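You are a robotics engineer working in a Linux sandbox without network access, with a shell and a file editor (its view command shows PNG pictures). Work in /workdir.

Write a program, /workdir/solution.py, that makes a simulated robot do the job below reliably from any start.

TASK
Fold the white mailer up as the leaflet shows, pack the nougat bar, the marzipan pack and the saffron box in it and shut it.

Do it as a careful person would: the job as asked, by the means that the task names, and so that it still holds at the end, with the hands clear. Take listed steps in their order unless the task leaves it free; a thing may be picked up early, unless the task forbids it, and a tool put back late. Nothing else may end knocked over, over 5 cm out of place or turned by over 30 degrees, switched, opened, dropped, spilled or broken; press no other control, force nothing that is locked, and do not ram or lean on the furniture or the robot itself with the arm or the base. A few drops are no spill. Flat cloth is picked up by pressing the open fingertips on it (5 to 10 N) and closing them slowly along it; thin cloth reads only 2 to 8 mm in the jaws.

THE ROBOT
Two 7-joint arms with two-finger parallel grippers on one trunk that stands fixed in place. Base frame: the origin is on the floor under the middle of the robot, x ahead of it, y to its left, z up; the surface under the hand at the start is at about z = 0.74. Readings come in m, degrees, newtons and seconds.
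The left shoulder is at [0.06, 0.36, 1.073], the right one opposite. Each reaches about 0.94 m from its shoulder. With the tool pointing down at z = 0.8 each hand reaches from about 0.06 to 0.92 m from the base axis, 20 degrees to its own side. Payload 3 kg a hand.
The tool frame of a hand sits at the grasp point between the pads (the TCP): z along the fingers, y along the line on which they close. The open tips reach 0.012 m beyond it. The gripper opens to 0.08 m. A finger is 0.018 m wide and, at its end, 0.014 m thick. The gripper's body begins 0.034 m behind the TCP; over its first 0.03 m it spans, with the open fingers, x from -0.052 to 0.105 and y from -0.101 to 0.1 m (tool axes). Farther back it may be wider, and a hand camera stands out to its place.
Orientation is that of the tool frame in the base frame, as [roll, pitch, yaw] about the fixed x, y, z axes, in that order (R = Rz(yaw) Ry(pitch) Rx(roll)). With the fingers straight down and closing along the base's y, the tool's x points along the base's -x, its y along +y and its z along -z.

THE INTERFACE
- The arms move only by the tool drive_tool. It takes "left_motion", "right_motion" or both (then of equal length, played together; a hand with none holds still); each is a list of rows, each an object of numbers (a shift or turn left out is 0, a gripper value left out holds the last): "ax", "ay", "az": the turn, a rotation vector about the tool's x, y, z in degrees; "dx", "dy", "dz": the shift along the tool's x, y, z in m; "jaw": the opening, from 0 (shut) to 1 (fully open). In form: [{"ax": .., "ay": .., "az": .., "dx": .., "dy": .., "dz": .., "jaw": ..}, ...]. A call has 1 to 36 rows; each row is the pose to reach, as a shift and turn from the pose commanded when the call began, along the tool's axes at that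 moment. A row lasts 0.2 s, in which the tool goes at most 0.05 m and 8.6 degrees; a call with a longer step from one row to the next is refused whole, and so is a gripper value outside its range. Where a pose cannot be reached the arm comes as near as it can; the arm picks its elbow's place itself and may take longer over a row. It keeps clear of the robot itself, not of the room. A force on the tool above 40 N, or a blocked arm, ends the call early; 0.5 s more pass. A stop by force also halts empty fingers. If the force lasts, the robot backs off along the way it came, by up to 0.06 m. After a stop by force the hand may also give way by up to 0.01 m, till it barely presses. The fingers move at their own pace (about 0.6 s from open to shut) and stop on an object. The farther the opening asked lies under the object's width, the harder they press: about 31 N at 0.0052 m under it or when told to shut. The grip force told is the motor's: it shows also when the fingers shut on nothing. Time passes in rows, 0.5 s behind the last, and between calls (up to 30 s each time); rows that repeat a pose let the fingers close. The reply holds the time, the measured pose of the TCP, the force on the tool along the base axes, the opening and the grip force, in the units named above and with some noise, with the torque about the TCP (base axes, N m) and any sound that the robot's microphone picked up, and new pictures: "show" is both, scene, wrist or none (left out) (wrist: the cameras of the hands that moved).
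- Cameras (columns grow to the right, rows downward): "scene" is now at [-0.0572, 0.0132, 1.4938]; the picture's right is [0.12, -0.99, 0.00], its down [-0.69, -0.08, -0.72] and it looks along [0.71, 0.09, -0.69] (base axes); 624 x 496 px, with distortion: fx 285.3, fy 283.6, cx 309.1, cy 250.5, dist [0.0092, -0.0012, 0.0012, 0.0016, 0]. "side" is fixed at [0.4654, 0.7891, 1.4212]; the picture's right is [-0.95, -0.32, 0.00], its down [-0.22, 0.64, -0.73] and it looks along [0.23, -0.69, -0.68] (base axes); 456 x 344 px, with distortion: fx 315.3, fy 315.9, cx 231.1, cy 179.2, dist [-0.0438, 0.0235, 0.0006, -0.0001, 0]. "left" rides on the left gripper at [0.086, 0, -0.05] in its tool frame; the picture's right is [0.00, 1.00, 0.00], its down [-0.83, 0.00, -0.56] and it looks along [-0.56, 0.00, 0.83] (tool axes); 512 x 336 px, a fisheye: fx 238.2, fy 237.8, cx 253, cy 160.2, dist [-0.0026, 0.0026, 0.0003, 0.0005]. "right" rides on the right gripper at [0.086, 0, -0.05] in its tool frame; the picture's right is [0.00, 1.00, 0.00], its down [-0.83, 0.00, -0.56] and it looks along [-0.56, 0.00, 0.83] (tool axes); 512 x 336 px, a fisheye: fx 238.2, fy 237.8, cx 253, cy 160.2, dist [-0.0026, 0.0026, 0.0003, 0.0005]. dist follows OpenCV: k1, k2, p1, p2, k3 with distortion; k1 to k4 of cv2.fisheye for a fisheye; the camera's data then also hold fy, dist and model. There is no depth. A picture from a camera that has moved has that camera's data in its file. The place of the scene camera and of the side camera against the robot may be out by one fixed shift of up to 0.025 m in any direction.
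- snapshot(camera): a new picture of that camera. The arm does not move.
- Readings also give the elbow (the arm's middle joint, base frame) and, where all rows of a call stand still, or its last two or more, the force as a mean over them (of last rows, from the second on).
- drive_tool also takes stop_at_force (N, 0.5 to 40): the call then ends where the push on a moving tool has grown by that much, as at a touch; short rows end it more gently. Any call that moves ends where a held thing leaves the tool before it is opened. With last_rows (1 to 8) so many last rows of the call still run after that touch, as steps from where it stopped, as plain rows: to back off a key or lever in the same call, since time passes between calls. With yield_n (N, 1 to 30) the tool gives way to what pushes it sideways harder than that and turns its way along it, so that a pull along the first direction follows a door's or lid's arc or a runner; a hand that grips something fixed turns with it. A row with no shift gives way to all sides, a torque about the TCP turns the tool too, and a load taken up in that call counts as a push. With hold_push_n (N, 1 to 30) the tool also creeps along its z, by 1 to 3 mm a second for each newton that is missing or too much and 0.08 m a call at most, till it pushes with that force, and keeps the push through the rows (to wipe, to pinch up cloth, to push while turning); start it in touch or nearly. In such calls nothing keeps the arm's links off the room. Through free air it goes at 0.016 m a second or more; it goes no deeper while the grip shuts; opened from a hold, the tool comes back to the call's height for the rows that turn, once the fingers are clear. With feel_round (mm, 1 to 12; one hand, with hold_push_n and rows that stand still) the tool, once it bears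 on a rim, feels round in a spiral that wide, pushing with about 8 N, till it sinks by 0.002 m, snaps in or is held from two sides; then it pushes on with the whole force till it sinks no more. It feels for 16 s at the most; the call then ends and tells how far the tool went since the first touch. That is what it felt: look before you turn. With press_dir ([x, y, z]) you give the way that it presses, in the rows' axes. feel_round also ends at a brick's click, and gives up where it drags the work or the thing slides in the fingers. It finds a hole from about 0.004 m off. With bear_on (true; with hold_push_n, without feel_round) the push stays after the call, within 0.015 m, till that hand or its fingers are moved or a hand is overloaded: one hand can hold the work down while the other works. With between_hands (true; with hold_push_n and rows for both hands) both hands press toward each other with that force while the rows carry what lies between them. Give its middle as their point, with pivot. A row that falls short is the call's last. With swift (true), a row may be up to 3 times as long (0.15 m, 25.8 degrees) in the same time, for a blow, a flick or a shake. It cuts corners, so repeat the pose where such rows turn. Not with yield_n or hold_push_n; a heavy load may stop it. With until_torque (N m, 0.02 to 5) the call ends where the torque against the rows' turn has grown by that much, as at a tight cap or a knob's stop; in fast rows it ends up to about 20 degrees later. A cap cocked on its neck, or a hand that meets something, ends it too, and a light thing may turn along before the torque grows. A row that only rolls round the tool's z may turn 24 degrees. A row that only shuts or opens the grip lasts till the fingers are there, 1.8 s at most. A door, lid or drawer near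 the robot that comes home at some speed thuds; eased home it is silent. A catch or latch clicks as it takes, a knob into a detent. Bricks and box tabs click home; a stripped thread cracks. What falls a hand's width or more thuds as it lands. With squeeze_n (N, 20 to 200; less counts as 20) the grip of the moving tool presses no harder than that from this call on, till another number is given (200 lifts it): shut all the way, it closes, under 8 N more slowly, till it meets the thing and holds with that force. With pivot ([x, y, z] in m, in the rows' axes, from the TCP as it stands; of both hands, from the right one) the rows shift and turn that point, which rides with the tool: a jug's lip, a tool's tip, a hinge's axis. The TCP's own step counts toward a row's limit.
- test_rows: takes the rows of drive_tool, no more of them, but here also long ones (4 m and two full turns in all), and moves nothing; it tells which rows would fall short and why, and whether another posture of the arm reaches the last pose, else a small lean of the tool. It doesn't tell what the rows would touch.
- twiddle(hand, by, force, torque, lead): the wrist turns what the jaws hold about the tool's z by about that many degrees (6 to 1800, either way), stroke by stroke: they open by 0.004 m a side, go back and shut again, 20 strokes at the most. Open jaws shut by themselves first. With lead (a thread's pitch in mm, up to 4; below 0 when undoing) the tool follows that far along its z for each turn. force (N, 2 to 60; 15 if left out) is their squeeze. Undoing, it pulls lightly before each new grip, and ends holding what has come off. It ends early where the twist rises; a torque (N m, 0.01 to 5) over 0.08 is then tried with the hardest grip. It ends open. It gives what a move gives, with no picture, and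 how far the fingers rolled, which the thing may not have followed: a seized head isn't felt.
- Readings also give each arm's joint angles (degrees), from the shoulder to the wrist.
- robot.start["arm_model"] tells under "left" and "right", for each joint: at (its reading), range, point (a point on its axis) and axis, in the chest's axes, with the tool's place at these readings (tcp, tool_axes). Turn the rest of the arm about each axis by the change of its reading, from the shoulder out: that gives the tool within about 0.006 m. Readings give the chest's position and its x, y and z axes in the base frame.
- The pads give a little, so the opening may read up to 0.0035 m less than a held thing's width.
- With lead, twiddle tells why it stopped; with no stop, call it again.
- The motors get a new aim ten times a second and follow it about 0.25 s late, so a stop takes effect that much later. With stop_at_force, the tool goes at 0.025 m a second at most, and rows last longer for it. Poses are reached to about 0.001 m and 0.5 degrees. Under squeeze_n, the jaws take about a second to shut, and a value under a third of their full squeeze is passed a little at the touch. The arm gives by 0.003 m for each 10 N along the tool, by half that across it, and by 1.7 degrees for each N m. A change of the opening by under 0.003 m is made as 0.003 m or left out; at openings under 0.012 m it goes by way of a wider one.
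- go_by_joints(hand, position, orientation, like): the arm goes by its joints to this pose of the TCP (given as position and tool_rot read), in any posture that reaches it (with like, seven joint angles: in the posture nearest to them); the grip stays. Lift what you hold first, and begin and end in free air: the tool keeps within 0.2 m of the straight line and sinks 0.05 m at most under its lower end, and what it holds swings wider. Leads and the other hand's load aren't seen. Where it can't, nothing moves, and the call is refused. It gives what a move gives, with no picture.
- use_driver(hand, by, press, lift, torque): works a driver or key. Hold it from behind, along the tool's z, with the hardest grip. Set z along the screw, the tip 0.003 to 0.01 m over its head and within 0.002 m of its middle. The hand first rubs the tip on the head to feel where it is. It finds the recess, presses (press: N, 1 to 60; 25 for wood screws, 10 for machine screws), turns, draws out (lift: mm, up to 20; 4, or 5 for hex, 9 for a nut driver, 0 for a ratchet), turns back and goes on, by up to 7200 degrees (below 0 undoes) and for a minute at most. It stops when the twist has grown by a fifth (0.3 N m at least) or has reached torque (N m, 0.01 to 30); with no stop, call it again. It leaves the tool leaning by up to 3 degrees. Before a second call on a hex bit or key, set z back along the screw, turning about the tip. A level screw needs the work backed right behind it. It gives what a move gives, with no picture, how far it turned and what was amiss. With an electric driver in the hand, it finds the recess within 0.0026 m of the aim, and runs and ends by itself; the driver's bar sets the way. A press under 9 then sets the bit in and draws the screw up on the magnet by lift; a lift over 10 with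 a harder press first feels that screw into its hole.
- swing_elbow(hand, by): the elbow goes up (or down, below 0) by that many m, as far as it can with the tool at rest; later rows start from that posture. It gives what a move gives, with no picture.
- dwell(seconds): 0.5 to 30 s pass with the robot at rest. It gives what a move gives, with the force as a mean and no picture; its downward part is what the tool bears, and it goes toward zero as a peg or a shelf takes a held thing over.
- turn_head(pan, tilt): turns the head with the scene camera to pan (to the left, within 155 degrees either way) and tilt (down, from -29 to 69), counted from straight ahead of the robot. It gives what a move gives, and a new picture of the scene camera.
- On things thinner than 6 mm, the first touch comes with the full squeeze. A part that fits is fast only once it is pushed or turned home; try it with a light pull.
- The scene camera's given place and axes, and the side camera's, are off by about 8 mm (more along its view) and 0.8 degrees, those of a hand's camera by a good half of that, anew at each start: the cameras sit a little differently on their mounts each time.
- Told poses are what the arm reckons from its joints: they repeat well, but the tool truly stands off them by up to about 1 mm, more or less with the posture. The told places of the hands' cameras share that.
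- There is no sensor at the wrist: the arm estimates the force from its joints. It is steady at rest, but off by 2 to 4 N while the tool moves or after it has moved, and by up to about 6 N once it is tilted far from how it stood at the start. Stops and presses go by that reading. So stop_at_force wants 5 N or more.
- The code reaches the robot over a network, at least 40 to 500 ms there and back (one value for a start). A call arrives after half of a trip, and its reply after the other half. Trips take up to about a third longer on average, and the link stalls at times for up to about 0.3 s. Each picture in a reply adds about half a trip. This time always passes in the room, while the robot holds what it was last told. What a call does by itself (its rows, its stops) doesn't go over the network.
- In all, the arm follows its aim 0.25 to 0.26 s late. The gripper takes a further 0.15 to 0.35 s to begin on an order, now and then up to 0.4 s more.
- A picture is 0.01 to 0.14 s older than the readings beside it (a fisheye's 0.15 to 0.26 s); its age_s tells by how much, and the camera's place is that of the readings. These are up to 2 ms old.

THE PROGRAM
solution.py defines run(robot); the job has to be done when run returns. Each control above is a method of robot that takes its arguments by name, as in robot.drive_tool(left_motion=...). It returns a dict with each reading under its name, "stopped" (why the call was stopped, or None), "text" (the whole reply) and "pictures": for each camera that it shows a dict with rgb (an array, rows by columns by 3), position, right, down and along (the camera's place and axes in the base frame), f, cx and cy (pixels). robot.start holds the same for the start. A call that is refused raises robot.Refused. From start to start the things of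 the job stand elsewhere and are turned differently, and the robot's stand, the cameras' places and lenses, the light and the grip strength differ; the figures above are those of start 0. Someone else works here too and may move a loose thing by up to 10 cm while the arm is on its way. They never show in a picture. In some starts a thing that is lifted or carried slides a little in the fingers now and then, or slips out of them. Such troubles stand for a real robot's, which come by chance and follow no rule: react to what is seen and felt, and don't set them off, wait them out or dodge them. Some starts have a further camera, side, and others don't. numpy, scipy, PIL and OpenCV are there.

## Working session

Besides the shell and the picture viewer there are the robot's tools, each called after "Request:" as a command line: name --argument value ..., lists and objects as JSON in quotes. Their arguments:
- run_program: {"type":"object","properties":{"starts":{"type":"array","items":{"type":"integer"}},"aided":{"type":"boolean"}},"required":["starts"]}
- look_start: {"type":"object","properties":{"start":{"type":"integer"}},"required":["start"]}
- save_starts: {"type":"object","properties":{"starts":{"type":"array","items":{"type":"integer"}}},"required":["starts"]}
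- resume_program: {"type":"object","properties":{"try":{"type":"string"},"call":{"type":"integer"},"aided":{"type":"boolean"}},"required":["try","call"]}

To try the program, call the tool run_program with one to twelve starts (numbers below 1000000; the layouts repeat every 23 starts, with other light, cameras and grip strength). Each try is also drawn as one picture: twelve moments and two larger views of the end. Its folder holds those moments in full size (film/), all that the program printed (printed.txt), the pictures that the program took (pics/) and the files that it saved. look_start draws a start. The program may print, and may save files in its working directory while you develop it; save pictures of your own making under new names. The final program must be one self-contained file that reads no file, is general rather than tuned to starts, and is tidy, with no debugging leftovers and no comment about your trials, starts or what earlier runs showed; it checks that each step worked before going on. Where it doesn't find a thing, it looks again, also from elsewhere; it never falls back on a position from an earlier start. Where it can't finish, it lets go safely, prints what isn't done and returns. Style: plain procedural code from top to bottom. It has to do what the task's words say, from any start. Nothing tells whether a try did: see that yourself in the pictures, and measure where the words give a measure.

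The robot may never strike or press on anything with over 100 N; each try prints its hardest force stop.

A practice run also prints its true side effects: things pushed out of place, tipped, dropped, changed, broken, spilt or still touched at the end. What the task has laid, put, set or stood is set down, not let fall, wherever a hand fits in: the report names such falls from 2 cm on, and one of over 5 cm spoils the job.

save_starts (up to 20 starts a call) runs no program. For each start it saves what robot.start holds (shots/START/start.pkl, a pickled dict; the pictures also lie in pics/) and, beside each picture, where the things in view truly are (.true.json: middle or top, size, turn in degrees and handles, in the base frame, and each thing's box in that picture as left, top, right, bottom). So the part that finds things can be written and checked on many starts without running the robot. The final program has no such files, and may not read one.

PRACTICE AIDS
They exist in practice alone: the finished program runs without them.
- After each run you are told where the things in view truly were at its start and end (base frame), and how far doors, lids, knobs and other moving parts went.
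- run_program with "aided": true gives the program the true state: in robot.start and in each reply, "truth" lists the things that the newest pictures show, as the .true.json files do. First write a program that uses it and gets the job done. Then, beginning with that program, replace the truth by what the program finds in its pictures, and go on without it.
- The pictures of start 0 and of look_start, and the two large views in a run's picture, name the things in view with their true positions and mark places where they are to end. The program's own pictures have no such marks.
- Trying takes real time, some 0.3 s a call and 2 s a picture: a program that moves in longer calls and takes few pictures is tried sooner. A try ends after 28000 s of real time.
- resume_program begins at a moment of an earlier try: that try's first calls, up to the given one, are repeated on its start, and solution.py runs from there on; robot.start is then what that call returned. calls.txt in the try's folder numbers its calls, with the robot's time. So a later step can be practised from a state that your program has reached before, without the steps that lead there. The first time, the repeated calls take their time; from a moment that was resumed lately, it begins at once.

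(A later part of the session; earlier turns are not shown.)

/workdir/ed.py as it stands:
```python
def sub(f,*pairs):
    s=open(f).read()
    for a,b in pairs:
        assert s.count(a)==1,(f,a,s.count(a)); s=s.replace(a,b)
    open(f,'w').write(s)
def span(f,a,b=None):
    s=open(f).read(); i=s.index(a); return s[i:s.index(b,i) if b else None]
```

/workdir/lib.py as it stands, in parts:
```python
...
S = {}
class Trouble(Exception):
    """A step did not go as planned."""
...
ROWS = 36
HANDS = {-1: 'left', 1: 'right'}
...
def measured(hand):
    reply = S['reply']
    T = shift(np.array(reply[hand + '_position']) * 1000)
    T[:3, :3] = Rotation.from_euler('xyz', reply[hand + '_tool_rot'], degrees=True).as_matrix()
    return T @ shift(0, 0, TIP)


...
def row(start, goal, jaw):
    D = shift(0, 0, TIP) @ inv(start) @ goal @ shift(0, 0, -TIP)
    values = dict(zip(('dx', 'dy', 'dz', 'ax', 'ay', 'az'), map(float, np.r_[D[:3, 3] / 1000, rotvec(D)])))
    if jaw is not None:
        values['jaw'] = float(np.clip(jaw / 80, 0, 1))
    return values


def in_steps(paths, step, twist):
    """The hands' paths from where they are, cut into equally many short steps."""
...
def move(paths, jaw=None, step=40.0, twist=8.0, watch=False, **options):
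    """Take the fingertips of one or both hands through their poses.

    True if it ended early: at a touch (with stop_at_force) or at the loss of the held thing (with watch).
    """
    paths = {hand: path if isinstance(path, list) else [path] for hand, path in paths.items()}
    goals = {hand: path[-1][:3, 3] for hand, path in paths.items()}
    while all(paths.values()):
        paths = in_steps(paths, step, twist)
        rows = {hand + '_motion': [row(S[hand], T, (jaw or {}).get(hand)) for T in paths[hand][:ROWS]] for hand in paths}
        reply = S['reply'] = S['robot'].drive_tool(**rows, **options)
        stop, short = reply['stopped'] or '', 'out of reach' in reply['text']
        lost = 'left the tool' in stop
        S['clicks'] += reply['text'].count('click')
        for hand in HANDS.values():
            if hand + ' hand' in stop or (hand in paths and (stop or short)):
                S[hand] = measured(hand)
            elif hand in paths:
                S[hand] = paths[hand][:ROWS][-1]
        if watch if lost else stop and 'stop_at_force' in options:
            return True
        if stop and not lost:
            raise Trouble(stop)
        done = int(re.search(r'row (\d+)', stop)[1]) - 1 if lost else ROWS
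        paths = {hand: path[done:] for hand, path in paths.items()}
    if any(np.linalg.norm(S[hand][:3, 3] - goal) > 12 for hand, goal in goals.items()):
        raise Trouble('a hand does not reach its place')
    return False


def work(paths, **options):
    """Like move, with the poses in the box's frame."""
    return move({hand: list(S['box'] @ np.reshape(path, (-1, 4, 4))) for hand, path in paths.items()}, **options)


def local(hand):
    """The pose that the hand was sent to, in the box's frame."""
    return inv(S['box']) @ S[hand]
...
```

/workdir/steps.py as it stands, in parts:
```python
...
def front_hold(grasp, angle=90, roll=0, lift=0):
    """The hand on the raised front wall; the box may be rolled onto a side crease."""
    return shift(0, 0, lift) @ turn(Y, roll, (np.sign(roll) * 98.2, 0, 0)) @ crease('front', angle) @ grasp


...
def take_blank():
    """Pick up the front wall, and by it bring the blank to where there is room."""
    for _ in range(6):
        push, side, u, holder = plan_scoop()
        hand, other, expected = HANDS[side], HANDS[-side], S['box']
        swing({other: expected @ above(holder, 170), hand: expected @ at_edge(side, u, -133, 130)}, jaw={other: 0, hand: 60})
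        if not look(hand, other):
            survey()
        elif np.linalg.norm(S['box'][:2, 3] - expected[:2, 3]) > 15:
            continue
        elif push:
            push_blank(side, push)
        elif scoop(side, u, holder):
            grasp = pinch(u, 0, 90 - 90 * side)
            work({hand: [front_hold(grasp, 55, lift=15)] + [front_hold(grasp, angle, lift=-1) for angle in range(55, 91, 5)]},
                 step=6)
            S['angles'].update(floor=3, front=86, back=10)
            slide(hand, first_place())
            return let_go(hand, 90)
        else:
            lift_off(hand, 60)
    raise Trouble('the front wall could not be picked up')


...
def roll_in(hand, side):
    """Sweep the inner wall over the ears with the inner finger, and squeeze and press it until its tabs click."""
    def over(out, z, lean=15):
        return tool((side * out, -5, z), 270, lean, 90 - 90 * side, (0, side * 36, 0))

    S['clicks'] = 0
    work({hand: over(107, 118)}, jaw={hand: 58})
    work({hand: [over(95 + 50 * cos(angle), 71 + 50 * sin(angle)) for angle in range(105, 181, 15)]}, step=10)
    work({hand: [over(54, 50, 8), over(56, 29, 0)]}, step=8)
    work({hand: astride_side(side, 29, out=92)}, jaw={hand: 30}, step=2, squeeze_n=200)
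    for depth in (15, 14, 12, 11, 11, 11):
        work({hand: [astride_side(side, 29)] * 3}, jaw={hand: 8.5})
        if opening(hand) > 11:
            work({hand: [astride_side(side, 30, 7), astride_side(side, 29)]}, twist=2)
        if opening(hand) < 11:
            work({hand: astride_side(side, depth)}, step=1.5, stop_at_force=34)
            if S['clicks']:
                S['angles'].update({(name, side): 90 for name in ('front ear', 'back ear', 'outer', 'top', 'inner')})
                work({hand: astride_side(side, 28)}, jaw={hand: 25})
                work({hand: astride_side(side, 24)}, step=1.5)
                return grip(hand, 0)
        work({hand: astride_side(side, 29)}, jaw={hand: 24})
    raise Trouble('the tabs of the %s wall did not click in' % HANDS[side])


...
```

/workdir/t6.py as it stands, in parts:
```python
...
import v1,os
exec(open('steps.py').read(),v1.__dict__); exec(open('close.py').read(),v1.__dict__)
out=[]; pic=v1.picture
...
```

Request:
run_program --starts '[49,51,52,53]' --aided true

```text
start 49: the program ran to its end; ended at 72 s after 33 calls; force stops 0; side effects: parcel front is still touched; picture: runs/112_start49/film.png
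truly, at the start (base frame, m): white mailer middle [0.572, 0.283, 0.741], turned -124.0 degrees; nougat bar middle [0.518, -0.031, 0.754], turned 44.0 degrees; white mailer inside top [0.575, 0.281, 0.743], turned -124.0 degrees; marzipan pack middle [0.577, -0.092, 0.755], turned 44.0 degrees; saffron box middle [0.637, -0.152, 0.754], turned 44.0 degrees; goods tray middle [0.577, -0.092, 0.746], turned 44.0 degrees; white mailer right inner wall middle [0.458, 0.113, 0.741], turned to 0.0 degrees (shut 90.0, open 0.0); white mailer right wall top middle [0.478, 0.143, 0.741], turned to 0.0 degrees (shut 90.0, open 0.0); white mailer right back ear middle [0.579, 0.134, 0.741], turned to 0.0 degrees (shut 90.0, open 0.0); white mailer right lid wing middle [0.658, 0.091, 0.741], turned to 0.0 degrees (shut 90.0, open 0.0); white mailer back wall middle [0.647, 0.233, 0.741], turned to -0.0 degrees (shut 90.0, open 0.0); white mailer right outer wall middle [0.499, 0.173, 0.741], turned to -0.0 degrees (shut 90.0, open 0.0); white mailer left outer wall middle [0.645, 0.393, 0.741], turned to -0.0 degrees (shut 90.0, open 0.0); white mailer left back ear middle [0.712, 0.334, 0.741], turned to 0.0 degrees (shut 90.0, open 0.0); white mailer front wall middle [0.497, 0.333, 0.741], turned to 0.0 degrees (shut 90.0, open 0.0); white mailer left wall top middle [0.665, 0.424, 0.741], turned to 0.0 degrees (shut 90.0, open 0.0)
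truly, at the end (base frame, m): white mailer middle [0.571, 0.285, 0.758], turned -124.0 degrees; nougat bar middle [0.518, -0.031, 0.754], turned 44.0 degrees; white mailer inside top [0.575, 0.283, 0.759], turned -124.0 degrees; marzipan pack middle [0.577, -0.092, 0.755], turned 44.0 degrees; saffron box middle [0.637, -0.152, 0.754], turned 44.0 degrees; white mailer front wall middle [0.51, 0.326, 0.801], turned to 35.7 degrees (shut 90.0, open 0.0); white mailer right front ear middle [0.444, 0.226, 0.801], turned to -0.0 degrees (shut 90.0, open 0.0); white mailer right outer wall middle [0.498, 0.175, 0.758], turned to 0.1 degrees (shut 90.0, open 0.0); white mailer left front ear middle [0.577, 0.426, 0.801], turned to -0.0 degrees (shut 90.0, open 0.0); white mailer right wall top middle [0.478, 0.145, 0.759], turned to -0.0 degrees (shut 90.0, open 0.0); white mailer back wall middle [0.644, 0.236, 0.742], turned to 16.7 degrees (shut 90.0, open 0.0); white mailer right inner wall middle [0.458, 0.114, 0.759], turned to -0.0 degrees (shut 90.0, open 0.0); white mailer left outer wall middle [0.645, 0.395, 0.758], turned to 0.1 degrees (shut 90.0, open 0.0); white mailer right back ear middle [0.576, 0.137, 0.742], turned to 0.0 degrees (shut 90.0, open 0.0); white mailer left wall top middle [0.665, 0.425, 0.759], turned to -0.0 degrees (shut 90.0, open 0.0); white mailer left back ear middle [0.71, 0.337, 0.742], turned to 0.0 degrees (shut 90.0, open 0.0)
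truly, parts that move: white mailer right inner wall turns from 90 (shut) to 0 (open) degrees: 0 at the start, 0 to 0 on the way, -0 at the end; white mailer right wall top turns from 90 (shut) to 0 (open) degrees: 0 at the start, 0 to 0 on the way, -0 at the end; white mailer right back ear turns from 90 (shut) to 0 (open) degrees: 0 at the start, 0 to 0 on the way, 0 at the end; white mailer right lid wing turns from 90 (shut) to 0 (open) degrees: 0 at the start, 0 to 0.1 on the way, 0.1 at the end; white mailer back wall turns from 90 (shut) to 0 (open) degrees: -0 at the start, -0 to 30.4 on the way, 16.7 at the end; white mailer right outer wall turns from 90 (shut) to 0 (open) degrees: -0 at the start, -0 to 0.1 on the way, 0.1 at the end; white mailer left outer wall turns from 90 (shut) to 0 (open) degrees: -0 at the start, -0 to 0.1 on the way, 0.1 at the end; white mailer left back ear turns from 90 (shut) to 0 (open) degrees: 0 at the start, 0 to 0 on the way, 0 at the end

start 51: the program ran to its end; ended at 614 s after 294 calls; force stops 0; side effects: none; picture: runs/112_start51/film.png
truly, at the start (base frame, m): white mailer middle [0.532, 0.056, 0.741], turned -58.0 degrees; nougat bar middle [0.739, -0.361, 0.754], turned -122.0 degrees; white mailer inside top [0.535, 0.058, 0.743], turned -58.0 degrees; marzipan pack middle [0.666, -0.316, 0.755], turned -122.0 degrees; saffron box middle [0.594, -0.271, 0.754], turned -122.0 degrees; white mailer left outer wall middle [0.461, 0.167, 0.741], turned to -0.0 degrees (shut 90.0, open 0.0); white mailer left back ear middle [0.543, 0.205, 0.741], turned to 0.0 degrees (shut 90.0, open 0.0); white mailer back wall middle [0.608, 0.104, 0.741], turned to -0.0 degrees (shut 90.0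, open 0.0); white mailer left wall top middle [0.442, 0.199, 0.741], turned to 0.0 degrees (shut 90.0, open 0.0); white mailer left front ear middle [0.393, 0.11, 0.741], turned to -0.0 degrees (shut 90.0, open 0.0); white mailer front wall middle [0.456, 0.008, 0.741], turned to 0.0 degrees (shut 90.0, open 0.0); white mailer left inner wall middle [0.422, 0.229, 0.741], turned to 0.0 degrees (shut 90.0, open 0.0); white mailer left lid wing middle [0.623, 0.246, 0.741], turned to 0.0 degrees (shut 90.0, open 0.0); white mailer lid middle [0.683, 0.151, 0.741], turned to -0.0 degrees (shut 90.0, open 0.0); white mailer right back ear middle [0.671, 0.002, 0.741], turned to 0.0 degrees (shut 90.0, open 0.0); white mailer right outer wall middle [0.602, -0.056, 0.741], turned to -0.0 degrees (shut 90.0, open 0.0)
truly, at the end (base frame, m): white mailer middle [0.601, 0.075, 0.741], turned -91.0 degrees; nougat bar middle [0.607, 0.074, 0.769], turned -91.0 degrees; marzipan pack middle [0.604, 0.11, 0.752], turned 179.0 degrees; saffron box middle [0.595, 0.038, 0.751], turned 179.0 degrees; white mailer right wall top middle [0.6, -0.02, 0.808], turned to 92.1 degrees (shut 90.0, open 0.0); white mailer lid middle [0.601, 0.075, 0.807], turned to 90.5 degrees (shut 90.0, open 0.0); white mailer right lid wing middle [0.601, -0.012, 0.782], turned to 89.1 degrees (shut 90.0, open 0.0); white mailer right inner wall middle [0.6, -0.016, 0.775], turned to 87.3 degrees (shut 90.0, open 0.0); white mailer right outer wall middle [0.599, -0.023, 0.775], turned to 89.6 degrees (shut 90.0, open 0.0); white mailer tuck flap middle [0.547, 0.076, 0.775], turned to 89.1 degrees (shut 90.0, open 0.0); white mailer front wall middle [0.544, 0.076, 0.775], turned to 89.2 degrees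 (shut 90.0, open 0.0); white mailer back wall middle [0.657, 0.074, 0.775], turned to 91.1 degrees (shut 90.0, open 0.0); white mailer left wall top middle [0.603, 0.171, 0.809], turned to 90.3 degrees (shut 90.0, open 0.0); white mailer left lid wing middle [0.604, 0.163, 0.782], turned to 89.1 degrees (shut 90.0, open 0.0); white mailer left inner wall middle [0.603, 0.167, 0.776], turned to 89.1 degrees (shut 90.0, open 0.0); white mailer left front ear middle [0.571, 0.171, 0.774], turned to 89.5 degrees (shut 90.0, open 0.0)
truly, parts that move: white mailer left outer wall turns from 90 (shut) to 0 (open) degrees: -0 at the start, -0 to 90.4 on the way, 89.6 at the end; white mailer left back ear turns from 90 (shut) to 0 (open) degrees: 0 at the start, 0 to 123.6 on the way, 89.5 at the end; white mailer back wall turns from 90 (shut) to 0 (open) degrees: -0 at the start, -0 to 92.1 on the way, 91.1 at the end; white mailer left wall top turns from 90 (shut) to 0 (open) degrees: 0 at the start, 0 to 97.7 on the way, 90.3 at the end; white mailer left front ear turns from 90 (shut) to 0 (open) degrees: -0 at the start, -35.5 to 164.9 on the way, 89.5 at the end; white mailer front wall turns from 90 (shut) to 0 (open) degrees: 0 at the start, 0 to 151.8 on the way, 89.2 at the end; white mailer left inner wall turns from 90 (shut) to 0 (open) degrees: 0 at the start, 0 to 109.9 on the way, 89.1 at the end; white mailer left lid wing turns from 90 (shut) to 0 (open) degrees: 0 at the start, -0.1 to 91 on the way, 89.1 at the end

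start 52: the program ran to its end; ended at 272 s after 134 calls; force stops 0; side effects: parcel flap is still touched; parcel left inner is still touched; picture: runs/112_start52/film.png
truly, at the start (base frame, m): white mailer middle [0.555, 0.249, 0.741], turned -98.0 degrees; nougat bar middle [0.699, -0.276, 0.754], turned -156.0 degrees; white mailer inside top [0.559, 0.249, 0.743], turned -98.0 degrees; marzipan pack middle [0.664, -0.198, 0.755], turned -156.0 degrees; saffron box middle [0.629, -0.12, 0.754], turned -156.0 degrees; white mailer back wall middle [0.644, 0.237, 0.741], turned to -0.0 degrees (shut 90.0, open 0.0); white mailer right outer wall middle [0.538, 0.118, 0.741], turned to -0.0 degrees (shut 90.0, open 0.0); white mailer right back ear middle [0.627, 0.118, 0.741], turned to 0.0 degrees (shut 90.0, open 0.0); white mailer front wall middle [0.466, 0.261, 0.741], turned to 0.0 degrees (shut 90.0, open 0.0); goods tray middle [0.664, -0.198, 0.746], turned -156.0 degrees; white mailer right wall top middle [0.533, 0.082, 0.741], turned to 0.0 degrees (shut 90.0, open 0.0); white mailer right front ear middle [0.451, 0.142, 0.741], turned to -0.0 degrees (shut 90.0, open 0.0); white mailer lid middle [0.732, 0.226, 0.741], turned to -0.0 degrees (shut 90.0, open 0.0); white mailer left back ear middle [0.659, 0.356, 0.741], turned to 0.0 degrees (shut 90.0, open 0.0); white mailer left outer wall middle [0.572, 0.38, 0.741], turned to -0.0 degrees (shut 90.0, open 0.0); white mailer right lid wing middle [0.717, 0.115, 0.741], turned to 0.0 degrees (shut 90.0, open 0.0)
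truly, at the end (base frame, m): white mailer middle [0.565, 0.075, 0.743], turned -16.0 degrees; nougat bar middle [0.699, -0.276, 0.754], turned -156.0 degrees; white mailer inside top [0.566, 0.079, 0.745], turned -16.0 degrees; marzipan pack middle [0.664, -0.198, 0.755], turned -156.0 degrees; saffron box middle [0.629, -0.12, 0.754], turned -156.0 degrees; white mailer left outer wall middle [0.47, 0.101, 0.777], turned to 89.3 degrees (shut 90.0, open 0.0); white mailer left inner wall middle [0.482, 0.098, 0.781], turned to 103.3 degrees (shut 90.0, open 0.0); white mailer left wall top middle [0.473, 0.1, 0.812], turned to 66.2 degrees (shut 90.0, open 0.0); white mailer left front ear middle [0.464, 0.067, 0.777], turned to 89.4 degrees (shut 90.0, open 0.0); white mailer left back ear middle [0.482, 0.131, 0.777], turned to 89.5 degrees (shut 90.0, open 0.0); white mailer tuck flap middle [0.588, 0.154, 0.949], turned to 1.4 degrees (shut 90.0, open 0.0); white mailer lid middle [0.584, 0.139, 0.865], turned to -11.7 degrees (shut 90.0, open 0.0); white mailer left lid wing middle [0.476, 0.169, 0.866], turned to 0.9 degrees (shut 90.0, open 0.0); white mailer front wall middle [0.549, 0.017, 0.775], turned to 84.6 degrees (shut 90.0, open 0.0); white mailer back wall middle [0.581, 0.129, 0.778], turned to 89.1 degrees (shut 90.0, open 0.0); white mailer right lid wing middle [0.691, 0.108, 0.865], turned to 0.2 degrees (shut 90.0, open 0.0)
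truly, parts that move: white mailer back wall turns from 90 (shut) to 0 (open) degrees: -0 at the start, -0 to 92.1 on the way, 89.1 at the end; white mailer right outer wall turns from 90 (shut) to 0 (open) degrees: -0 at the start, -0 to 5.7 on the way, 0.6 at the end; white mailer right back ear turns from 90 (shut) to 0 (open) degrees: 0 at the start, 0 to 4.5 on the way, 0.7 at the end; white mailer front wall turns from 90 (shut) to 0 (open) degrees: 0 at the start, 0 to 151.3 on the way, 84.6 at the end; white mailer right wall top turns from 90 (shut) to 0 (open) degrees: 0 at the start, 0 to 0.8 on the way, 0.7 at the end; white mailer right front ear turns from 90 (shut) to 0 (open) degrees: -0 at the start, -34.2 to -0 on the way, -15.1 at the end; white mailer lid turns from 90 (shut) to 0 (open) degrees: -0 at the start, -50.8 to 15.1 on the way, -11.7 at the end; white mailer left back ear turns from 90 (shut) to 0 (open) degrees: 0 at the start, 0 to 119.8 on the way, 89.5 at the end

start 53: the program ran to its end; ended at 637 s after 310 calls; force stops 0; side effects: none; picture: runs/112_start53/film.png
truly, at the start (base frame, m): white mailer middle [0.662, 0.187, 0.741], turned -13.0 degrees; nougat bar middle [0.764, -0.191, 0.754], turned -98.0 degrees; white mailer inside top [0.663, 0.191, 0.743], turned -13.0 degrees; marzipan pack middle [0.68, -0.18, 0.755], turned -98.0 degrees; saffron box middle [0.596, -0.168, 0.754], turned -98.0 degrees; white mailer left outer wall middle [0.534, 0.216, 0.741], turned to -0.0 degrees (shut 90.0, open 0.0); goods tray middle [0.68, -0.18, 0.746], turned -98.0 degrees; white mailer left wall top middle [0.498, 0.224, 0.741], turned to 0.0 degrees (shut 90.0, open 0.0); white mailer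 left front ear middle [0.526, 0.127, 0.741], turned to -0.0 degrees (shut 90.0, open 0.0); white mailer left back ear middle [0.565, 0.3, 0.741], turned to 0.0 degrees (shut 90.0, open 0.0); white mailer front wall middle [0.643, 0.1, 0.741], turned to 0.0 degrees (shut 90.0, open 0.0); white mailer left inner wall middle [0.462, 0.232, 0.741], turned to 0.0 degrees (shut 90.0, open 0.0); white mailer back wall middle [0.682, 0.275, 0.741], turned to -0.0 degrees (shut 90.0, open 0.0); white mailer left lid wing middle [0.592, 0.386, 0.741], turned to 0.0 degrees (shut 90.0, open 0.0); white mailer lid middle [0.701, 0.361, 0.741], turned to -0.0 degrees (shut 90.0, open 0.0); white mailer right outer wall middle [0.791, 0.158, 0.741], turned to -0.0 degrees (shut 90.0, open 0.0)
truly, at the end (base frame, m): white mailer middle [0.578, 0.1, 0.741], turned -91.0 degrees; nougat bar middle [0.583, 0.099, 0.769], turned -90.0 degrees; white mailer inside top [0.582, 0.1, 0.743], turned -91.0 degrees; marzipan pack middle [0.581, 0.134, 0.752], turned -180.0 degrees; saffron box middle [0.57, 0.062, 0.751], turned 179.0 degrees; white mailer right wall top middle [0.576, 0.005, 0.808], turned to 90.6 degrees (shut 90.0, open 0.0); white mailer lid middle [0.578, 0.1, 0.806], turned to 91.3 degrees (shut 90.0, open 0.0); white mailer right lid wing middle [0.577, 0.013, 0.781], turned to 89.1 degrees (shut 90.0, open 0.0); white mailer right inner wall middle [0.576, 0.009, 0.775], turned to 88.8 degrees (shut 90.0, open 0.0); white mailer right outer wall middle [0.576, 0.002, 0.775], turned to 89.6 degrees (shut 90.0, open 0.0); white mailer right front ear middle [0.544, 0.006, 0.774], turned to 89.5 degrees (shut 90.0, open 0.0); white mailer right back ear middle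 [0.606, 0.004, 0.773], turned to 89.5 degrees (shut 90.0, open 0.0); white mailer front wall middle [0.521, 0.101, 0.775], turned to 89.3 degrees (shut 90.0, open 0.0); white mailer tuck flap middle [0.524, 0.101, 0.774], turned to 88.3 degrees (shut 90.0, open 0.0); white mailer back wall middle [0.634, 0.099, 0.775], turned to 91.1 degrees (shut 90.0, open 0.0); white mailer left wall top middle [0.58, 0.195, 0.809], turned to 90.1 degrees (shut 90.0, open 0.0)
truly, parts that move: white mailer left outer wall turns from 90 (shut) to 0 (open) degrees: -0 at the start, -0 to 90.4 on the way, 89.6 at the end; white mailer left wall top turns from 90 (shut) to 0 (open) degrees: 0 at the start, 0 to 90.1 on the way, 90.1 at the end; white mailer left front ear turns from 90 (shut) to 0 (open) degrees: -0 at the start, -34.6 to 166.3 on the way, 89.5 at the end; white mailer left back ear turns from 90 (shut) to 0 (open) degrees: 0 at the start, 0 to 120.9 on the way, 89.5 at the end; white mailer front wall turns from 90 (shut) to 0 (open) degrees: 0 at the start, 0 to 151.4 on the way, 89.3 at the end; white mailer left inner wall turns from 90 (shut) to 0 (open) degrees: 0 at the start, 0 to 110.4 on the way, 89.3 at the end; white mailer back wall turns from 90 (shut) to 0 (open) degrees: -0 at the start, -0 to 92.1 on the way, 91.1 at the end; white mailer left lid wing turns from 90 (shut) to 0 (open) degrees: 0 at the start, -0.2 to 90.3 on the way, 89.1 at the end
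```

```bash
cd /workdir; tail -2 runs/112_start49/log.txt | cut -c1-320; tail -10 runs/112_start49/moves.txt | cut -c1-330; echo; grep -E "take_blank|scoop" runs/101_start3/moves.txt | tail -11 | cut -c1-150; grep plan runs/*start{3,26,49}/log.txt | tail -5; echo; tail -7 runs/112_start52/log.txt | cut -c1-260; tail -36 runs/112_start52/moves.txt | sed 's/\] \[.*\]//' | cut -c1-140
```

```text
30 TROUBLE in take_blank a hand does not reach its place
33 end l[ 40 -75  61] F[1 0 1] w3 r[541 297 281] F[1 0 1] w0 box [ 0 -1 17] [-17   0   0] | FW=36 BW=17
21 scoop/take_blank l[  40 -120   92] F[1 1 1] w60 r[ 39 173   6] F[ 1  5 15] w0 [  16    3   -9  159    6   16 -123] [ 42  68  -5  62  17  33 -29] 
22 scoop/take_blank l[  40 -101   60] F[2 1 1] w80 r[ 39 173   6] F[ 1  4 15] w0 [ -51   29   49  165    3  -28 -137] [ 42  68  -5  62  17  33 -29] 
23 scoop/take_blank l[  40 -101   30] F[1 0 0] w80 r[ 39 173   6] F[ 1  4 16] w0 [ -45   36   42  162    4  -32 -140] [ 42  68  -5  62  17  33 -29] 
24 scoop/take_blank l[ 40 -76  30] F[0 0 0] w80 r[ 39 173   6] F[ 1  4 16] w0 [ -41   36   41  159    6  -31 -139] [ 42  68  -5  62  17  33 -29] stopped in row 1 (left hand): the force on the tool changed by as much as was asked; the commanded pose now lies on the row's line, as far along as the tool got
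25 scoop/take_blank l[ 40 -39 122] F[ 2 -1 -1] w80 r[ 39 173   6] F[ 2  4 15] w0 [ -58   26   59  161   -5  -25 -126] [ 42  68  -5  62  17  33 -29] 
26 grip/scoop l[ 40 -39 121] F[ 0 -2  1] w3 r[ 39 173   6] F[ 3  3 16] w0 [ -58   26   59  162   -5  -26 -126] [ 42  68  -5  62  17  33 -29] 
27 lift_off/scoop l[ 40 -39 121] F[ 2 -1  0] w3 r[ 40 170 107] F[0 2 0] w0 [ -58   26   59  161   -5  -26 -127] [ 42  56  -6  69  16  39 -27] 
28 swing/park l[ 40 -39 121] F[1 1 1] w3 r[541 296 280] F[ 0 -1  0] w0 [ -58   26   59  161   -5  -26 -127] [ 36 -14 -31 138  -9  54  11] 
29 travel/scoop l[ 40 -39 121] F[1 0 0] w3 r[540 296 281] F[1 1 1] w0 [ -58   26   59  161   -5  -26 -127] [  2 -12   1 138   0  54   4] 
30 take_blank/play l[ 40 -75  61] F[1 0 1] w3 r[541 297 281] F[1 0 1] w0 [ -50   36   47  162   -2  -34 -137] [  2 -12   1 138   0  54   4]  left hand out of reach, approached as far as the arm can: row 13 (row 13: joint 6 at its end (1 is at the shoulder); short by 0.005 m and 0.0 degrees)

19 scoop/take_blank l[ 40 -51 109] F[ -2 -14   5] w62 r[ 39 174   7] F[ 1  4 16] w0 [  14    7   -3  147    4   24 -117] [ 39  68   0  63  10  32 -26]
20 scoop/take_blank l[  41 -120   92] F[-2  2 -1] w60 r[ 39 174   7] F[ 2  4 16] w0 [  11    2   -4  159    7   16 -123] [ 39  68   0  63  10  32 -26]
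21 scoop/take_blank l[  41 -100   61] F[-3 -1  0] w80 r[ 39 174   7] F[ 3  4 16] w0 [ -71   38   55  145 -140    7  -11] [ 39  68   0  63  10  32 -26]
22 scoop/take_blank l[  41 -101   30] F[-3  0  0] w80 r[ 39 174   7] F[ 4  4 16] w0 [ -70   45   52  144 -143   11  -12] [ 39  68   0  63  10  32 -26]
23 scoop/take_blank l[ 41 -71  30] F[-3 -1 -2] w80 r[ 39 174   7] F[ 5  3 17] w0 [ -64   45   51  140 -139   11  -13] [ 39  68   0  63  10  32 -26] 
24 scoop/take_blank l[ 40 -39 123] F[-2 -1 -1] w80 r[ 39 174   7] F[ 4  4 16] w0 [ -74   38   65  141 -137    5   -9] [ 39  68   0  63  10  32 -26] 
25 grip/scoop l[ 40 -39 123] F[-2 -1  0] w3 r[ 39 174   7] F[ 3  4 15] w0 [ -74   39   66  141 -138    6   -9] [ 39  68   0  63  10  32 -26] 
26 lift_off/scoop l[ 40 -39 123] F[-3  1 -2] w3 r[ 41 171 103] F[-1  2  2] w0 [ -75   39   66  141 -138    6   -9] [ 39  56  -1  70   9  38 -24] 
28 travel/scoop l[ 40 -39 123] F[-1  0 -2] w3 r[539 298 282] F[-1  1  2] w0 [ -75   39   66  141 -138    6   -9] [  2 -12   1 138   1  54   3] 
29 take_blank/play l[ 40 -80  52] F[-5  0  0] w3 r[539 298 282] F[0 2 1] w0 [ -75   48   58  144 -147   12  -11] [  2 -12   1 138   1  54   3] 
30 take_blank/play l[ 40 -56  43] F[0 0 2] w3 r[539 298 281] F[1 2 0] w0 [-44  28  46 142 -50  25 -78] [  2 -12   1 138   1  54   3] 
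runs/089_start3/log.txt:9 plan 0 -1 40 [0.3 0.  1. ]
runs/090_start3/log.txt:9 plan 0 -1 40 [0.3 0.  1. ]
runs/101_start3/log.txt:9 plan 0 -1 40 [0.3 0.  1. ]
runs/111_start49/log.txt:9 plan 0 -1 40 [0.3 0.  1. ]
runs/112_start49/log.txt:9 plan 0 -1 40 [0.3 0.  1. ]

80 fold_left_ears ok 134/146 was [ 1 -1] 0 err [ 0.3 -0.1] -0.3   FW=89 
90 ears_in ok 97/125 was [0 0] -0 err [ 0.1 -0.5] 0.4   FW=90 lFE=83(-3) lBE=61 
91 slide [565  78] -15
95 prebend_left ok 166/171 was [-1 -1] 0 err [ 0.6 -0.9] -0.2   FW=89 lFE=83(-3) 
100 take_flap ok 143/161 was [2 0] -0 err [ 3.4 -1.8] 0.2 tilt [0 1] est 0  FW=90 L=-35(+6) 
131 TROUBLE in close_left_side the tabs of the left wall did not click in
134 end l[ 45  79 212] F[ 0  0 -1] w3 r[-95  -5  29] F[1 0 0] w24 box [-1 -3  2] [ 1  0 -1] | FW=85 L=-12 lT=66 lI=103
88 fold_left_ears/play l[-130    0  170] F[1 0 0] w0 r[ 67 -57  46] F[ 4 -2  5] w3 [ -7   9  11 131  -2  40 -80 
91 swing/park l[-406  -39  280] F[0 0 0] w0 r[ 66 -57  46] F[ 3 -3  6] w3 [-23  -2  -5 128   0  55 -27 
92 slide/slide l[-405  -39  280] F[0 1 0] w0 r[194   1  46] F[-1 -2  8] w3 [-23  -2  -4 128   0  55 -27 
96 prebend_left/close_left_side l[-184  490  280] F[1 0 0] w0 r[ 66 -56  46] F[-1 -1 10] w3 [-23  -2  -4 128   0  55 -27 
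97 swing/take_flap l[ 51 267 213] F[-1  1 -1] w80 r[ 66 -56  46] F[ 0 -1  9] w3 [-12  29   9  94  22  73 -38 
101 take_flap/close_left_side l[ 39 209  94] F[0 2 0] w80 r[ 66 -56  46] F[ 0 -1  9] w3 [ -8  36  11 103  25  57 -40 
102 take_flap/close_left_side l[ 44 179 168] F[-1  1 -2] w80 r[ 66 -56  46] F[ 0 -2 10] w3 [-12  36  14  94  31  78 -33 
103 grip/take_flap l[ 45 179 168] F[ 0  1 -2] w3 r[ 66 -56  46] F[-2 -3  9] w3 [-12  36  14  94  32  78 -33 
104 grip/let_go l[ 45 179 168] F[-1  1 -1] w3 r[ 66 -56  46] F[ 1 -1  1] w30 [-12  36  14  94  32  78 -33 
105 back_off/let_go l[ 45 179 168] F[ 0  1 -2] w3 r[ 78 -57  90] F[-1 -1  0] w30 [-12  36  14  94  31  78 -33 
106 swing/close_left_side l[ 44 179 168] F[ 0  1 -2] w3 r[-262   -5  100] F[ 0 -1  1] w0 [-12  36  14  94  32  78 -33 
107 close_left_side/play l[ 45 180 168] F[ 0  1 -2] w3 r[-239   -5   13] F[-1 -1  0] w0 [-12  36  14  94  32  78 -33 
108 raise_side/close_left_side l[ 45 180 168] F[ 1  2 -2] w3 r[-107   -5  118] F[ 0 -1  1] w0 [-12  36  14  94  32  78 -33 
109 close_left_side/play l[ 45  79 212] F[ 0  3 -2] w3 r[-107   -5  118] F[ 0 -1  2] w0 [  8  23  11 102   7  65  -1 
110 roll_in/close_left_side l[ 45  79 212] F[ 0  1 -2] w3 r[-142   -5  109] F[ 0 -2  0] w58 [  8  23  11 102   7  65  -1 
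111 roll_in/close_left_side l[ 45  79 211] F[ 1  1 -3] w3 r[-80  -5  63] F[-2 -1  4] w58 [  8  23  11 103   7  64  -1 
112 roll_in/close_left_side l[ 44  79 212] F[-1  0 -3] w3 r[-92  -5  30] F[ 2 -1  2] w58 [  8  23  11 102   7  65  -1 
113 roll_in/close_left_side l[ 44  79 211] F[-2  1 -1] w3 r[-92  -5  30] F[ 3 -1  1] w30 [  8  23  11 102   7  65  -1 
114 roll_in/close_left_side l[ 44  79 212] F[-1  1 -2] w3 r[-95  -4  28] F[ 2 -1  2] w10 [  8  23  11 102   7  65  -1 
115 roll_in/close_left_side l[ 44  79 210] F[-1  0 -6] w3 r[-94  -2  26] F[-2 -4 22] w10 [  8  23  11 103   7  64  -2 
116 roll_in/close_left_side l[ 44  79 212] F[-1  1 -1] w3 r[-95  -5  29] F[ 1 -2  0] w24 [  8  23  11 102   7  65  -1 
117 roll_in/close_left_side l[ 44  79 212] F[-1  2  0] w3 r[-95  -5  29] F[ 1 -2  0] w9 [  8  23  11 102   7  65  -1 
118 roll_in/close_left_side l[ 44  79 210] F[-3  1 -7] w3 r[-94  -2  26] F[-1 -5 22] w9 [  8  23  11 103   7  64  -1 
119 roll_in/close_left_side l[ 45  79 212] F[ 0  0 -1] w3 r[-95  -5  29] F[ 0 -1  1] w24 [  8  23  11 102   7  65  -1 
120 roll_in/close_left_side l[ 45  79 212] F[-1  0 -1] w3 r[-95  -5  29] F[-1 -2  1] w9 [  8  23  11 102   7  65  -1 
121 roll_in/close_left_side l[ 44  79 210] F[-1 -1 -6] w3 r[-94  -2  26] F[-4 -8 28] w9 [  8  23  11 103   7  64  -1 
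122 roll_in/close_left_side l[ 45  80 212] F[0 0 0] w3 r[-95  -5  28] F[ 1 -1  0] w24 [  8  23  11 102   7  65  -1 
123 roll_in/close_left_side l[ 44  79 211] F[0 1 0] w3 r[-95  -5  29] F[ 1 -2  1] w9 [  8  23  11 102   7  65  -1 
124 roll_in/close_left_side l[ 44  79 210] F[-1 -1 -6] w3 r[-94  -2  26] F[-3 -9 30] w9 [  8  23  11 103   7  64  -1 
125 roll_in/close_left_side l[ 45  80 212] F[-1  0 -1] w3 r[-95  -5  29] F[ 0 -1  0] w24 [  8  23  11 102   7  65  -1 
126 roll_in/close_left_side l[ 45  79 212] F[ 0  0 -1] w3 r[-95  -5  29] F[ 0 -1  1] w9 [  8  23  11 102   7  65  -1 
127 roll_in/close_left_side l[ 44  79 210] F[ 0 -1 -6] w3 r[-94  -2  26] F[-4 -8 29] w9 [  8  23  11 103   7  64  -1 
128 roll_in/close_left_side l[ 45  79 212] F[-1  0 -2] w3 r[-95  -5  29] F[ 1 -1  0] w24 [  8  23  11 102   7  65  -1 
129 roll_in/close_left_side l[ 44  79 212] F[-1  1 -2] w3 r[-95  -5  28] F[ 1 -1  0] w9 [  8  23  11 102   7  65  -1 
130 roll_in/close_left_side l[ 44  79 210] F[-2 -1 -6] w3 r[-94  -2  26] F[-3 -8 28] w9 [  8  23  11 103   7  64  -1 
131 roll_in/close_left_side l[ 45  79 212] F[ 0  0 -1] w3 r[-95  -5  29] F[1 0 0] w24 [  8  23  11 102   7  65  -1 grep: runs/*start26/log.txt: No such file or directory
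```

```bash
cd /workdir && cat > t7.py <<'E'
import glob,re,sys
for d in sorted(sum([glob.glob('runs/%s*'%a) for a in sys.argv[1:]],[])):
    out={}
    try: L=open(d+'/moves.txt').read().split('\n')
    except: continue
    for l in L:
        m=re.match(r'\d+ roll_in/close_(\w+)_side l\[(.*?)\] F\[(.*?)\] w(\d+) r\[(.*?)\] F\[(.*?)\] w(\d+)',l)
        if not m: continue
        s=m[1]; p,f,w,of=(m[5],m[6],m[7],m[3]) if s=='left' else (m[2],m[3],m[4],m[6]); p=p.split(); f=[int(x) for x in f.split()]
        if f[2]>12 or 'click' in l: out.setdefault(s[0],[]).append('z%s F%d,%d,%d w%s o%s%s'%(p[2],*f,w,of.split()[2],'*'*l.count('click')))
    if out: print(d[5:],*['%s: %s'%(k,' | '.join(v)) for k,v in out.items()])
E
python3 t7.py 101 102 104 105 107 11; ls runs/112_start52/pics | tail -4
```

```text
101_start0 l: z25 F-4,-5,23 w9 o-6** r: z24 F4,1,22 w10 o-3**
101_start17 l: z25 F-7,-7,19 w10 o3** r: z24 F3,6,25 w10 o-3**
101_start3 l: z26 F-4,-9,25 w10 o-2 | z26 F-3,-7,22 w10 o0** r: z24 F6,1,20 w10 o1**
101_start4 l: z25 F-1,-3,21 w9 o-5** r: z24 F3,4,24 w10 o-2**
102_start13 l: z24 F0,-3,20 w10 o-8** r: z30 F-1,-1,2 w10 o-2** | z25 F2,0,23 w10 o-2
102_start5 l: z24 F-1,-1,22 w10 o-3** r: z26 F2,4,30 w10 o-5 | z24 F-4,-1,4 w10 o0**
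102_start7 l: z25 F-3,-6,20 w10 o0** r: z28 F-2,0,0 w10 o2**
102_start9 l: z25 F-7,-8,26 w10 o1** r: z24 F3,3,24 w10 o2**
104_start27 l: z25 F-2,-6,20 w10 o-3** r: z25 F-1,3,22 w10 o-3**
104_start29 l: z25 F-3,-8,21 w10 o0** r: z25 F3,2,23 w9 o-3**
104_start33 l: z26 F-1,-1,19 w10 o-6 | z26 F-2,-3,20 w9 o-6 | z25 F-1,-2,21 w10 o-6** r: z26 F2,5,27 w10 o0 | z24 F-1,4,24 w10 o0**
104_start34 l: z24 F-1,-4,21 w10 o-4** r: z24 F0,1,22 w10 o-2**
105_start38 l: z25 F1,1,16 w9 o-7** r: z30 F0,1,4 w9 o1** | z25 F4,3,26 w9 o0
105_start41 l: z77 F-8,-11,32 w50 o3
105_start56 l: z25 F0,-4,20 w9 o-4 | z27 F-3,-4,24 w9 o-6 | z27 F-1,-5,28 w10 o-5** r: z26 F0,7,25 w10 o-2**
105_start60 l: z26 F-7,-4,24 w10 o2 | z25 F-7,-4,24 w10 o2** r: z26 F1,3,28 w10 o-2 | z25 F1,4,27 w10 o-1**
107_start41 l: z25 F3,-2,24 w10 o-3** r: z24 F0,6,24 w10 o0**
107_start42 l: z25 F1,-1,21 w10 o-9** r: z23 F2,3,19 w9 o-2**
107_start43 l: z24 F0,-1,18 w10 o-8** r: z24 F0,1,22 w10 o-1**
107_start44 l: z25 F-1,-2,20 w9 o-9** r: z25 F2,0,26 w9 o-5**
107_start45 l: z26 F5,-2,24 w9 o-7 | z24 F7,-3,21 w10 o-8** r: z27 F1,4,32 w10 o-3 | z25 F3,4,27 w10 o-3**
110_start64 l: z26 F0,-2,26 w10 o-10 | z24 F-1,-3,27 w10 o-9** r: z26 F4,4,30 w10 o-1 | z24 F1,0,1 w10 o0**
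111_start48 l: z26 F-1,-4,25 w10 o-5 | z25 F-3,-5,24 w10 o-3** r: z30 F-3,1,3 w10 o-1** | z24 F0,2,24 w10 o-1
111_start51 l: z25 F-1,-4,21 w10 o-5** r: z25 F0,4,28 w10 o-3**
112_start51 l: z25 F0,-5,20 w10 o-4** r: z25 F1,3,27 w10 o-2**
112_start52 l: z26 F-2,-4,22 w10 o-6 | z26 F-1,-5,22 w9 o-7 | z26 F-4,-8,28 w9 o-6 | z26 F-3,-9,30 w9 o-6 | z26 F-4,-8,29 w9 o-6 | z26 F-3,-8,28 w9 o-6
112_start53 l: z26 F-1,-2,24 w11 o-8 | z25 F-1,-2,23 w10 o-8** r: z26 F2,4,29 w11 o-2 | z24 F-2,0,1 w10 o4**
160_left.json
160_left.png
161_right.json
161_right.png
```

```bash
cd /workdir && python3 - <<'E'
from ed import sub,span
sub('lib.py',(span('lib.py','    goals = {hand: path[-1][:3, 3]','def work(paths'),'''    goals = {hand: path[-1][:3, 3] for hand, path in paths.items()}
    misses = 0
    while all(paths.values()) and misses < 4:
        paths = in_steps(paths, step, twist)
        rows = {hand + '_motion': [row(S[hand], T, (jaw or {}).get(hand)) for T in paths[hand][:ROWS]] for hand in paths}
        reply = S['reply'] = S['robot'].drive_tool(**rows, **options)
        stop, short = reply['stopped'] or '', re.search(r'out of reach.*?row (\\d+)', reply['text'])
        lost = 'left the tool' in stop
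        S['clicks'] += reply['text'].count('click')
        for hand in HANDS.values():
            if hand + ' hand' in stop or (hand in paths and (stop or short)):
                S[hand] = measured(hand)
            elif hand in paths:
                S[hand] = paths[hand][:ROWS][-1]
        done, count = ROWS, min(map(len, paths.values()))
        if lost and not watch:
            done = int(re.search(r'row (\\d+)', stop)[1]) - 1
        elif lost or stop and 'stop_at_force' in options:
            return True
        elif stop:
            raise Trouble(stop)
        elif short and int(short[1]) < count:  # the call ended there: go on to a later pose
            misses += 1
            done = min(int(short[1]) + 3 * misses, count - 1)
        paths = {hand: path[done:] for hand, path in paths.items()}
    if any(np.linalg.norm(S[hand][:3, 3] - goal) > 12 for hand, goal in goals.items()):
        raise Trouble('a hand does not reach its place')
    return False


'''))
sub('steps.py',('''[front_hold(grasp, 55, lift=15)] + [front_hold(grasp, angle, lift=-1) for angle in range(55, 91, 5)]''','''[front_hold(grasp, 60, lift=15)] + [front_hold(grasp, angle, lift=-1) for angle in range(60, 91, 5)]'''),
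('(15, 14, 12, 11, 11, 11)','(14, 11, 8, 5, 5, 5)'),('depth)}, step=1.5, stop_at_force=34)','depth)}, step=1.2, stop_at_force=34)'))
E
./mk "last='close_left_side',verbose=('roll_in',)" 112_start52 close_left_side
```

```text
112_start52 call 91
```

Request:
resume_program --try "112_start52" --call 91 --aided true

```text
start 52: the program ran to its end; ended at 279 s after 76 calls; force stops 0; side effects: parcel left side is still touched; parcel left inner is still touched; picture: runs/113_start52/film.png
truly, at the start (base frame, m): white mailer middle [0.555, 0.249, 0.741], turned -98.0 degrees; nougat bar middle [0.699, -0.276, 0.754], turned -156.0 degrees; white mailer inside top [0.559, 0.249, 0.743], turned -98.0 degrees; marzipan pack middle [0.664, -0.198, 0.755], turned -156.0 degrees; saffron box middle [0.629, -0.12, 0.754], turned -156.0 degrees; white mailer back wall middle [0.644, 0.237, 0.741], turned to -0.0 degrees (shut 90.0, open 0.0); white mailer right outer wall middle [0.538, 0.118, 0.741], turned to -0.0 degrees (shut 90.0, open 0.0); white mailer right back ear middle [0.627, 0.118, 0.741], turned to 0.0 degrees (shut 90.0, open 0.0); white mailer front wall middle [0.466, 0.261, 0.741], turned to 0.0 degrees (shut 90.0, open 0.0); goods tray middle [0.664, -0.198, 0.746], turned -156.0 degrees; white mailer right wall top middle [0.533, 0.082, 0.741], turned to 0.0 degrees (shut 90.0, open 0.0); white mailer right front ear middle [0.451, 0.142, 0.741], turned to -0.0 degrees (shut 90.0, open 0.0); white mailer lid middle [0.732, 0.226, 0.741], turned to -0.0 degrees (shut 90.0, open 0.0); white mailer left back ear middle [0.659, 0.356, 0.741], turned to 0.0 degrees (shut 90.0, open 0.0); white mailer left outer wall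 middle [0.572, 0.38, 0.741], turned to -0.0 degrees (shut 90.0, open 0.0); white mailer right lid wing middle [0.717, 0.115, 0.741], turned to 0.0 degrees (shut 90.0, open 0.0)
truly, at the end (base frame, m): white mailer middle [0.566, 0.077, 0.742], turned -15.0 degrees; nougat bar middle [0.699, -0.276, 0.754], turned -156.0 degrees; white mailer inside top [0.567, 0.08, 0.743], turned -15.0 degrees; marzipan pack middle [0.664, -0.198, 0.755], turned -156.0 degrees; saffron box middle [0.629, -0.12, 0.754], turned -156.0 degrees; white mailer left inner wall middle [0.477, 0.101, 0.776], turned to 90.7 degrees (shut 90.0, open 0.0); white mailer left outer wall middle [0.471, 0.103, 0.775], turned to 90.0 degrees (shut 90.0, open 0.0); white mailer left front ear middle [0.466, 0.07, 0.775], turned to 89.6 degrees (shut 90.0, open 0.0); white mailer left wall top middle [0.475, 0.102, 0.809], turned to 89.7 degrees (shut 90.0, open 0.0); white mailer left back ear middle [0.482, 0.131, 0.773], turned to 89.6 degrees (shut 90.0, open 0.0); white mailer front wall middle [0.551, 0.021, 0.775], turned to 88.1 degrees (shut 90.0, open 0.0); white mailer back wall middle [0.581, 0.131, 0.775], turned to 90.9 degrees (shut 90.0, open 0.0); white mailer left lid wing middle [0.485, 0.202, 0.841], turned to 1.1 degrees (shut 90.0, open 0.0); white mailer lid middle [0.592, 0.173, 0.841], turned to -55.1 degrees (shut 90.0, open 0.0); white mailer tuck flap middle [0.604, 0.217, 0.903], turned to 52.3 degrees (shut 90.0, open 0.0); white mailer right back ear middle [0.697, 0.099, 0.774], turned to 0.7 degrees (shut 90.0, open 0.0)
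truly, parts that move: white mailer back wall turns from 90 (shut) to 0 (open) degrees: -0 at the start, -0 to 92 on the way, 90.9 at the end; white mailer right outer wall turns from 90 (shut) to 0 (open) degrees: -0 at the start, -0 to 5.7 on the way, 0.6 at the end; white mailer right back ear turns from 90 (shut) to 0 (open) degrees: 0 at the start, 0 to 4.5 on the way, 0.7 at the end; white mailer front wall turns from 90 (shut) to 0 (open) degrees: 0 at the start, 0 to 151.3 on the way, 88.1 at the end; white mailer right wall top turns from 90 (shut) to 0 (open) degrees: 0 at the start, 0 to 0.8 on the way, 0.7 at the end; white mailer right front ear turns from 90 (shut) to 0 (open) degrees: -0 at the start, -34.2 to -0 on the way, -15.1 at the end; white mailer lid turns from 90 (shut) to 0 (open) degrees: -0 at the start, -88.6 to 15.1 on the way, -55.1 at the end; white mailer left back ear turns from 90 (shut) to 0 (open) degrees: 0 at the start, 0 to 119.8 on the way, 89.6 at the end
```

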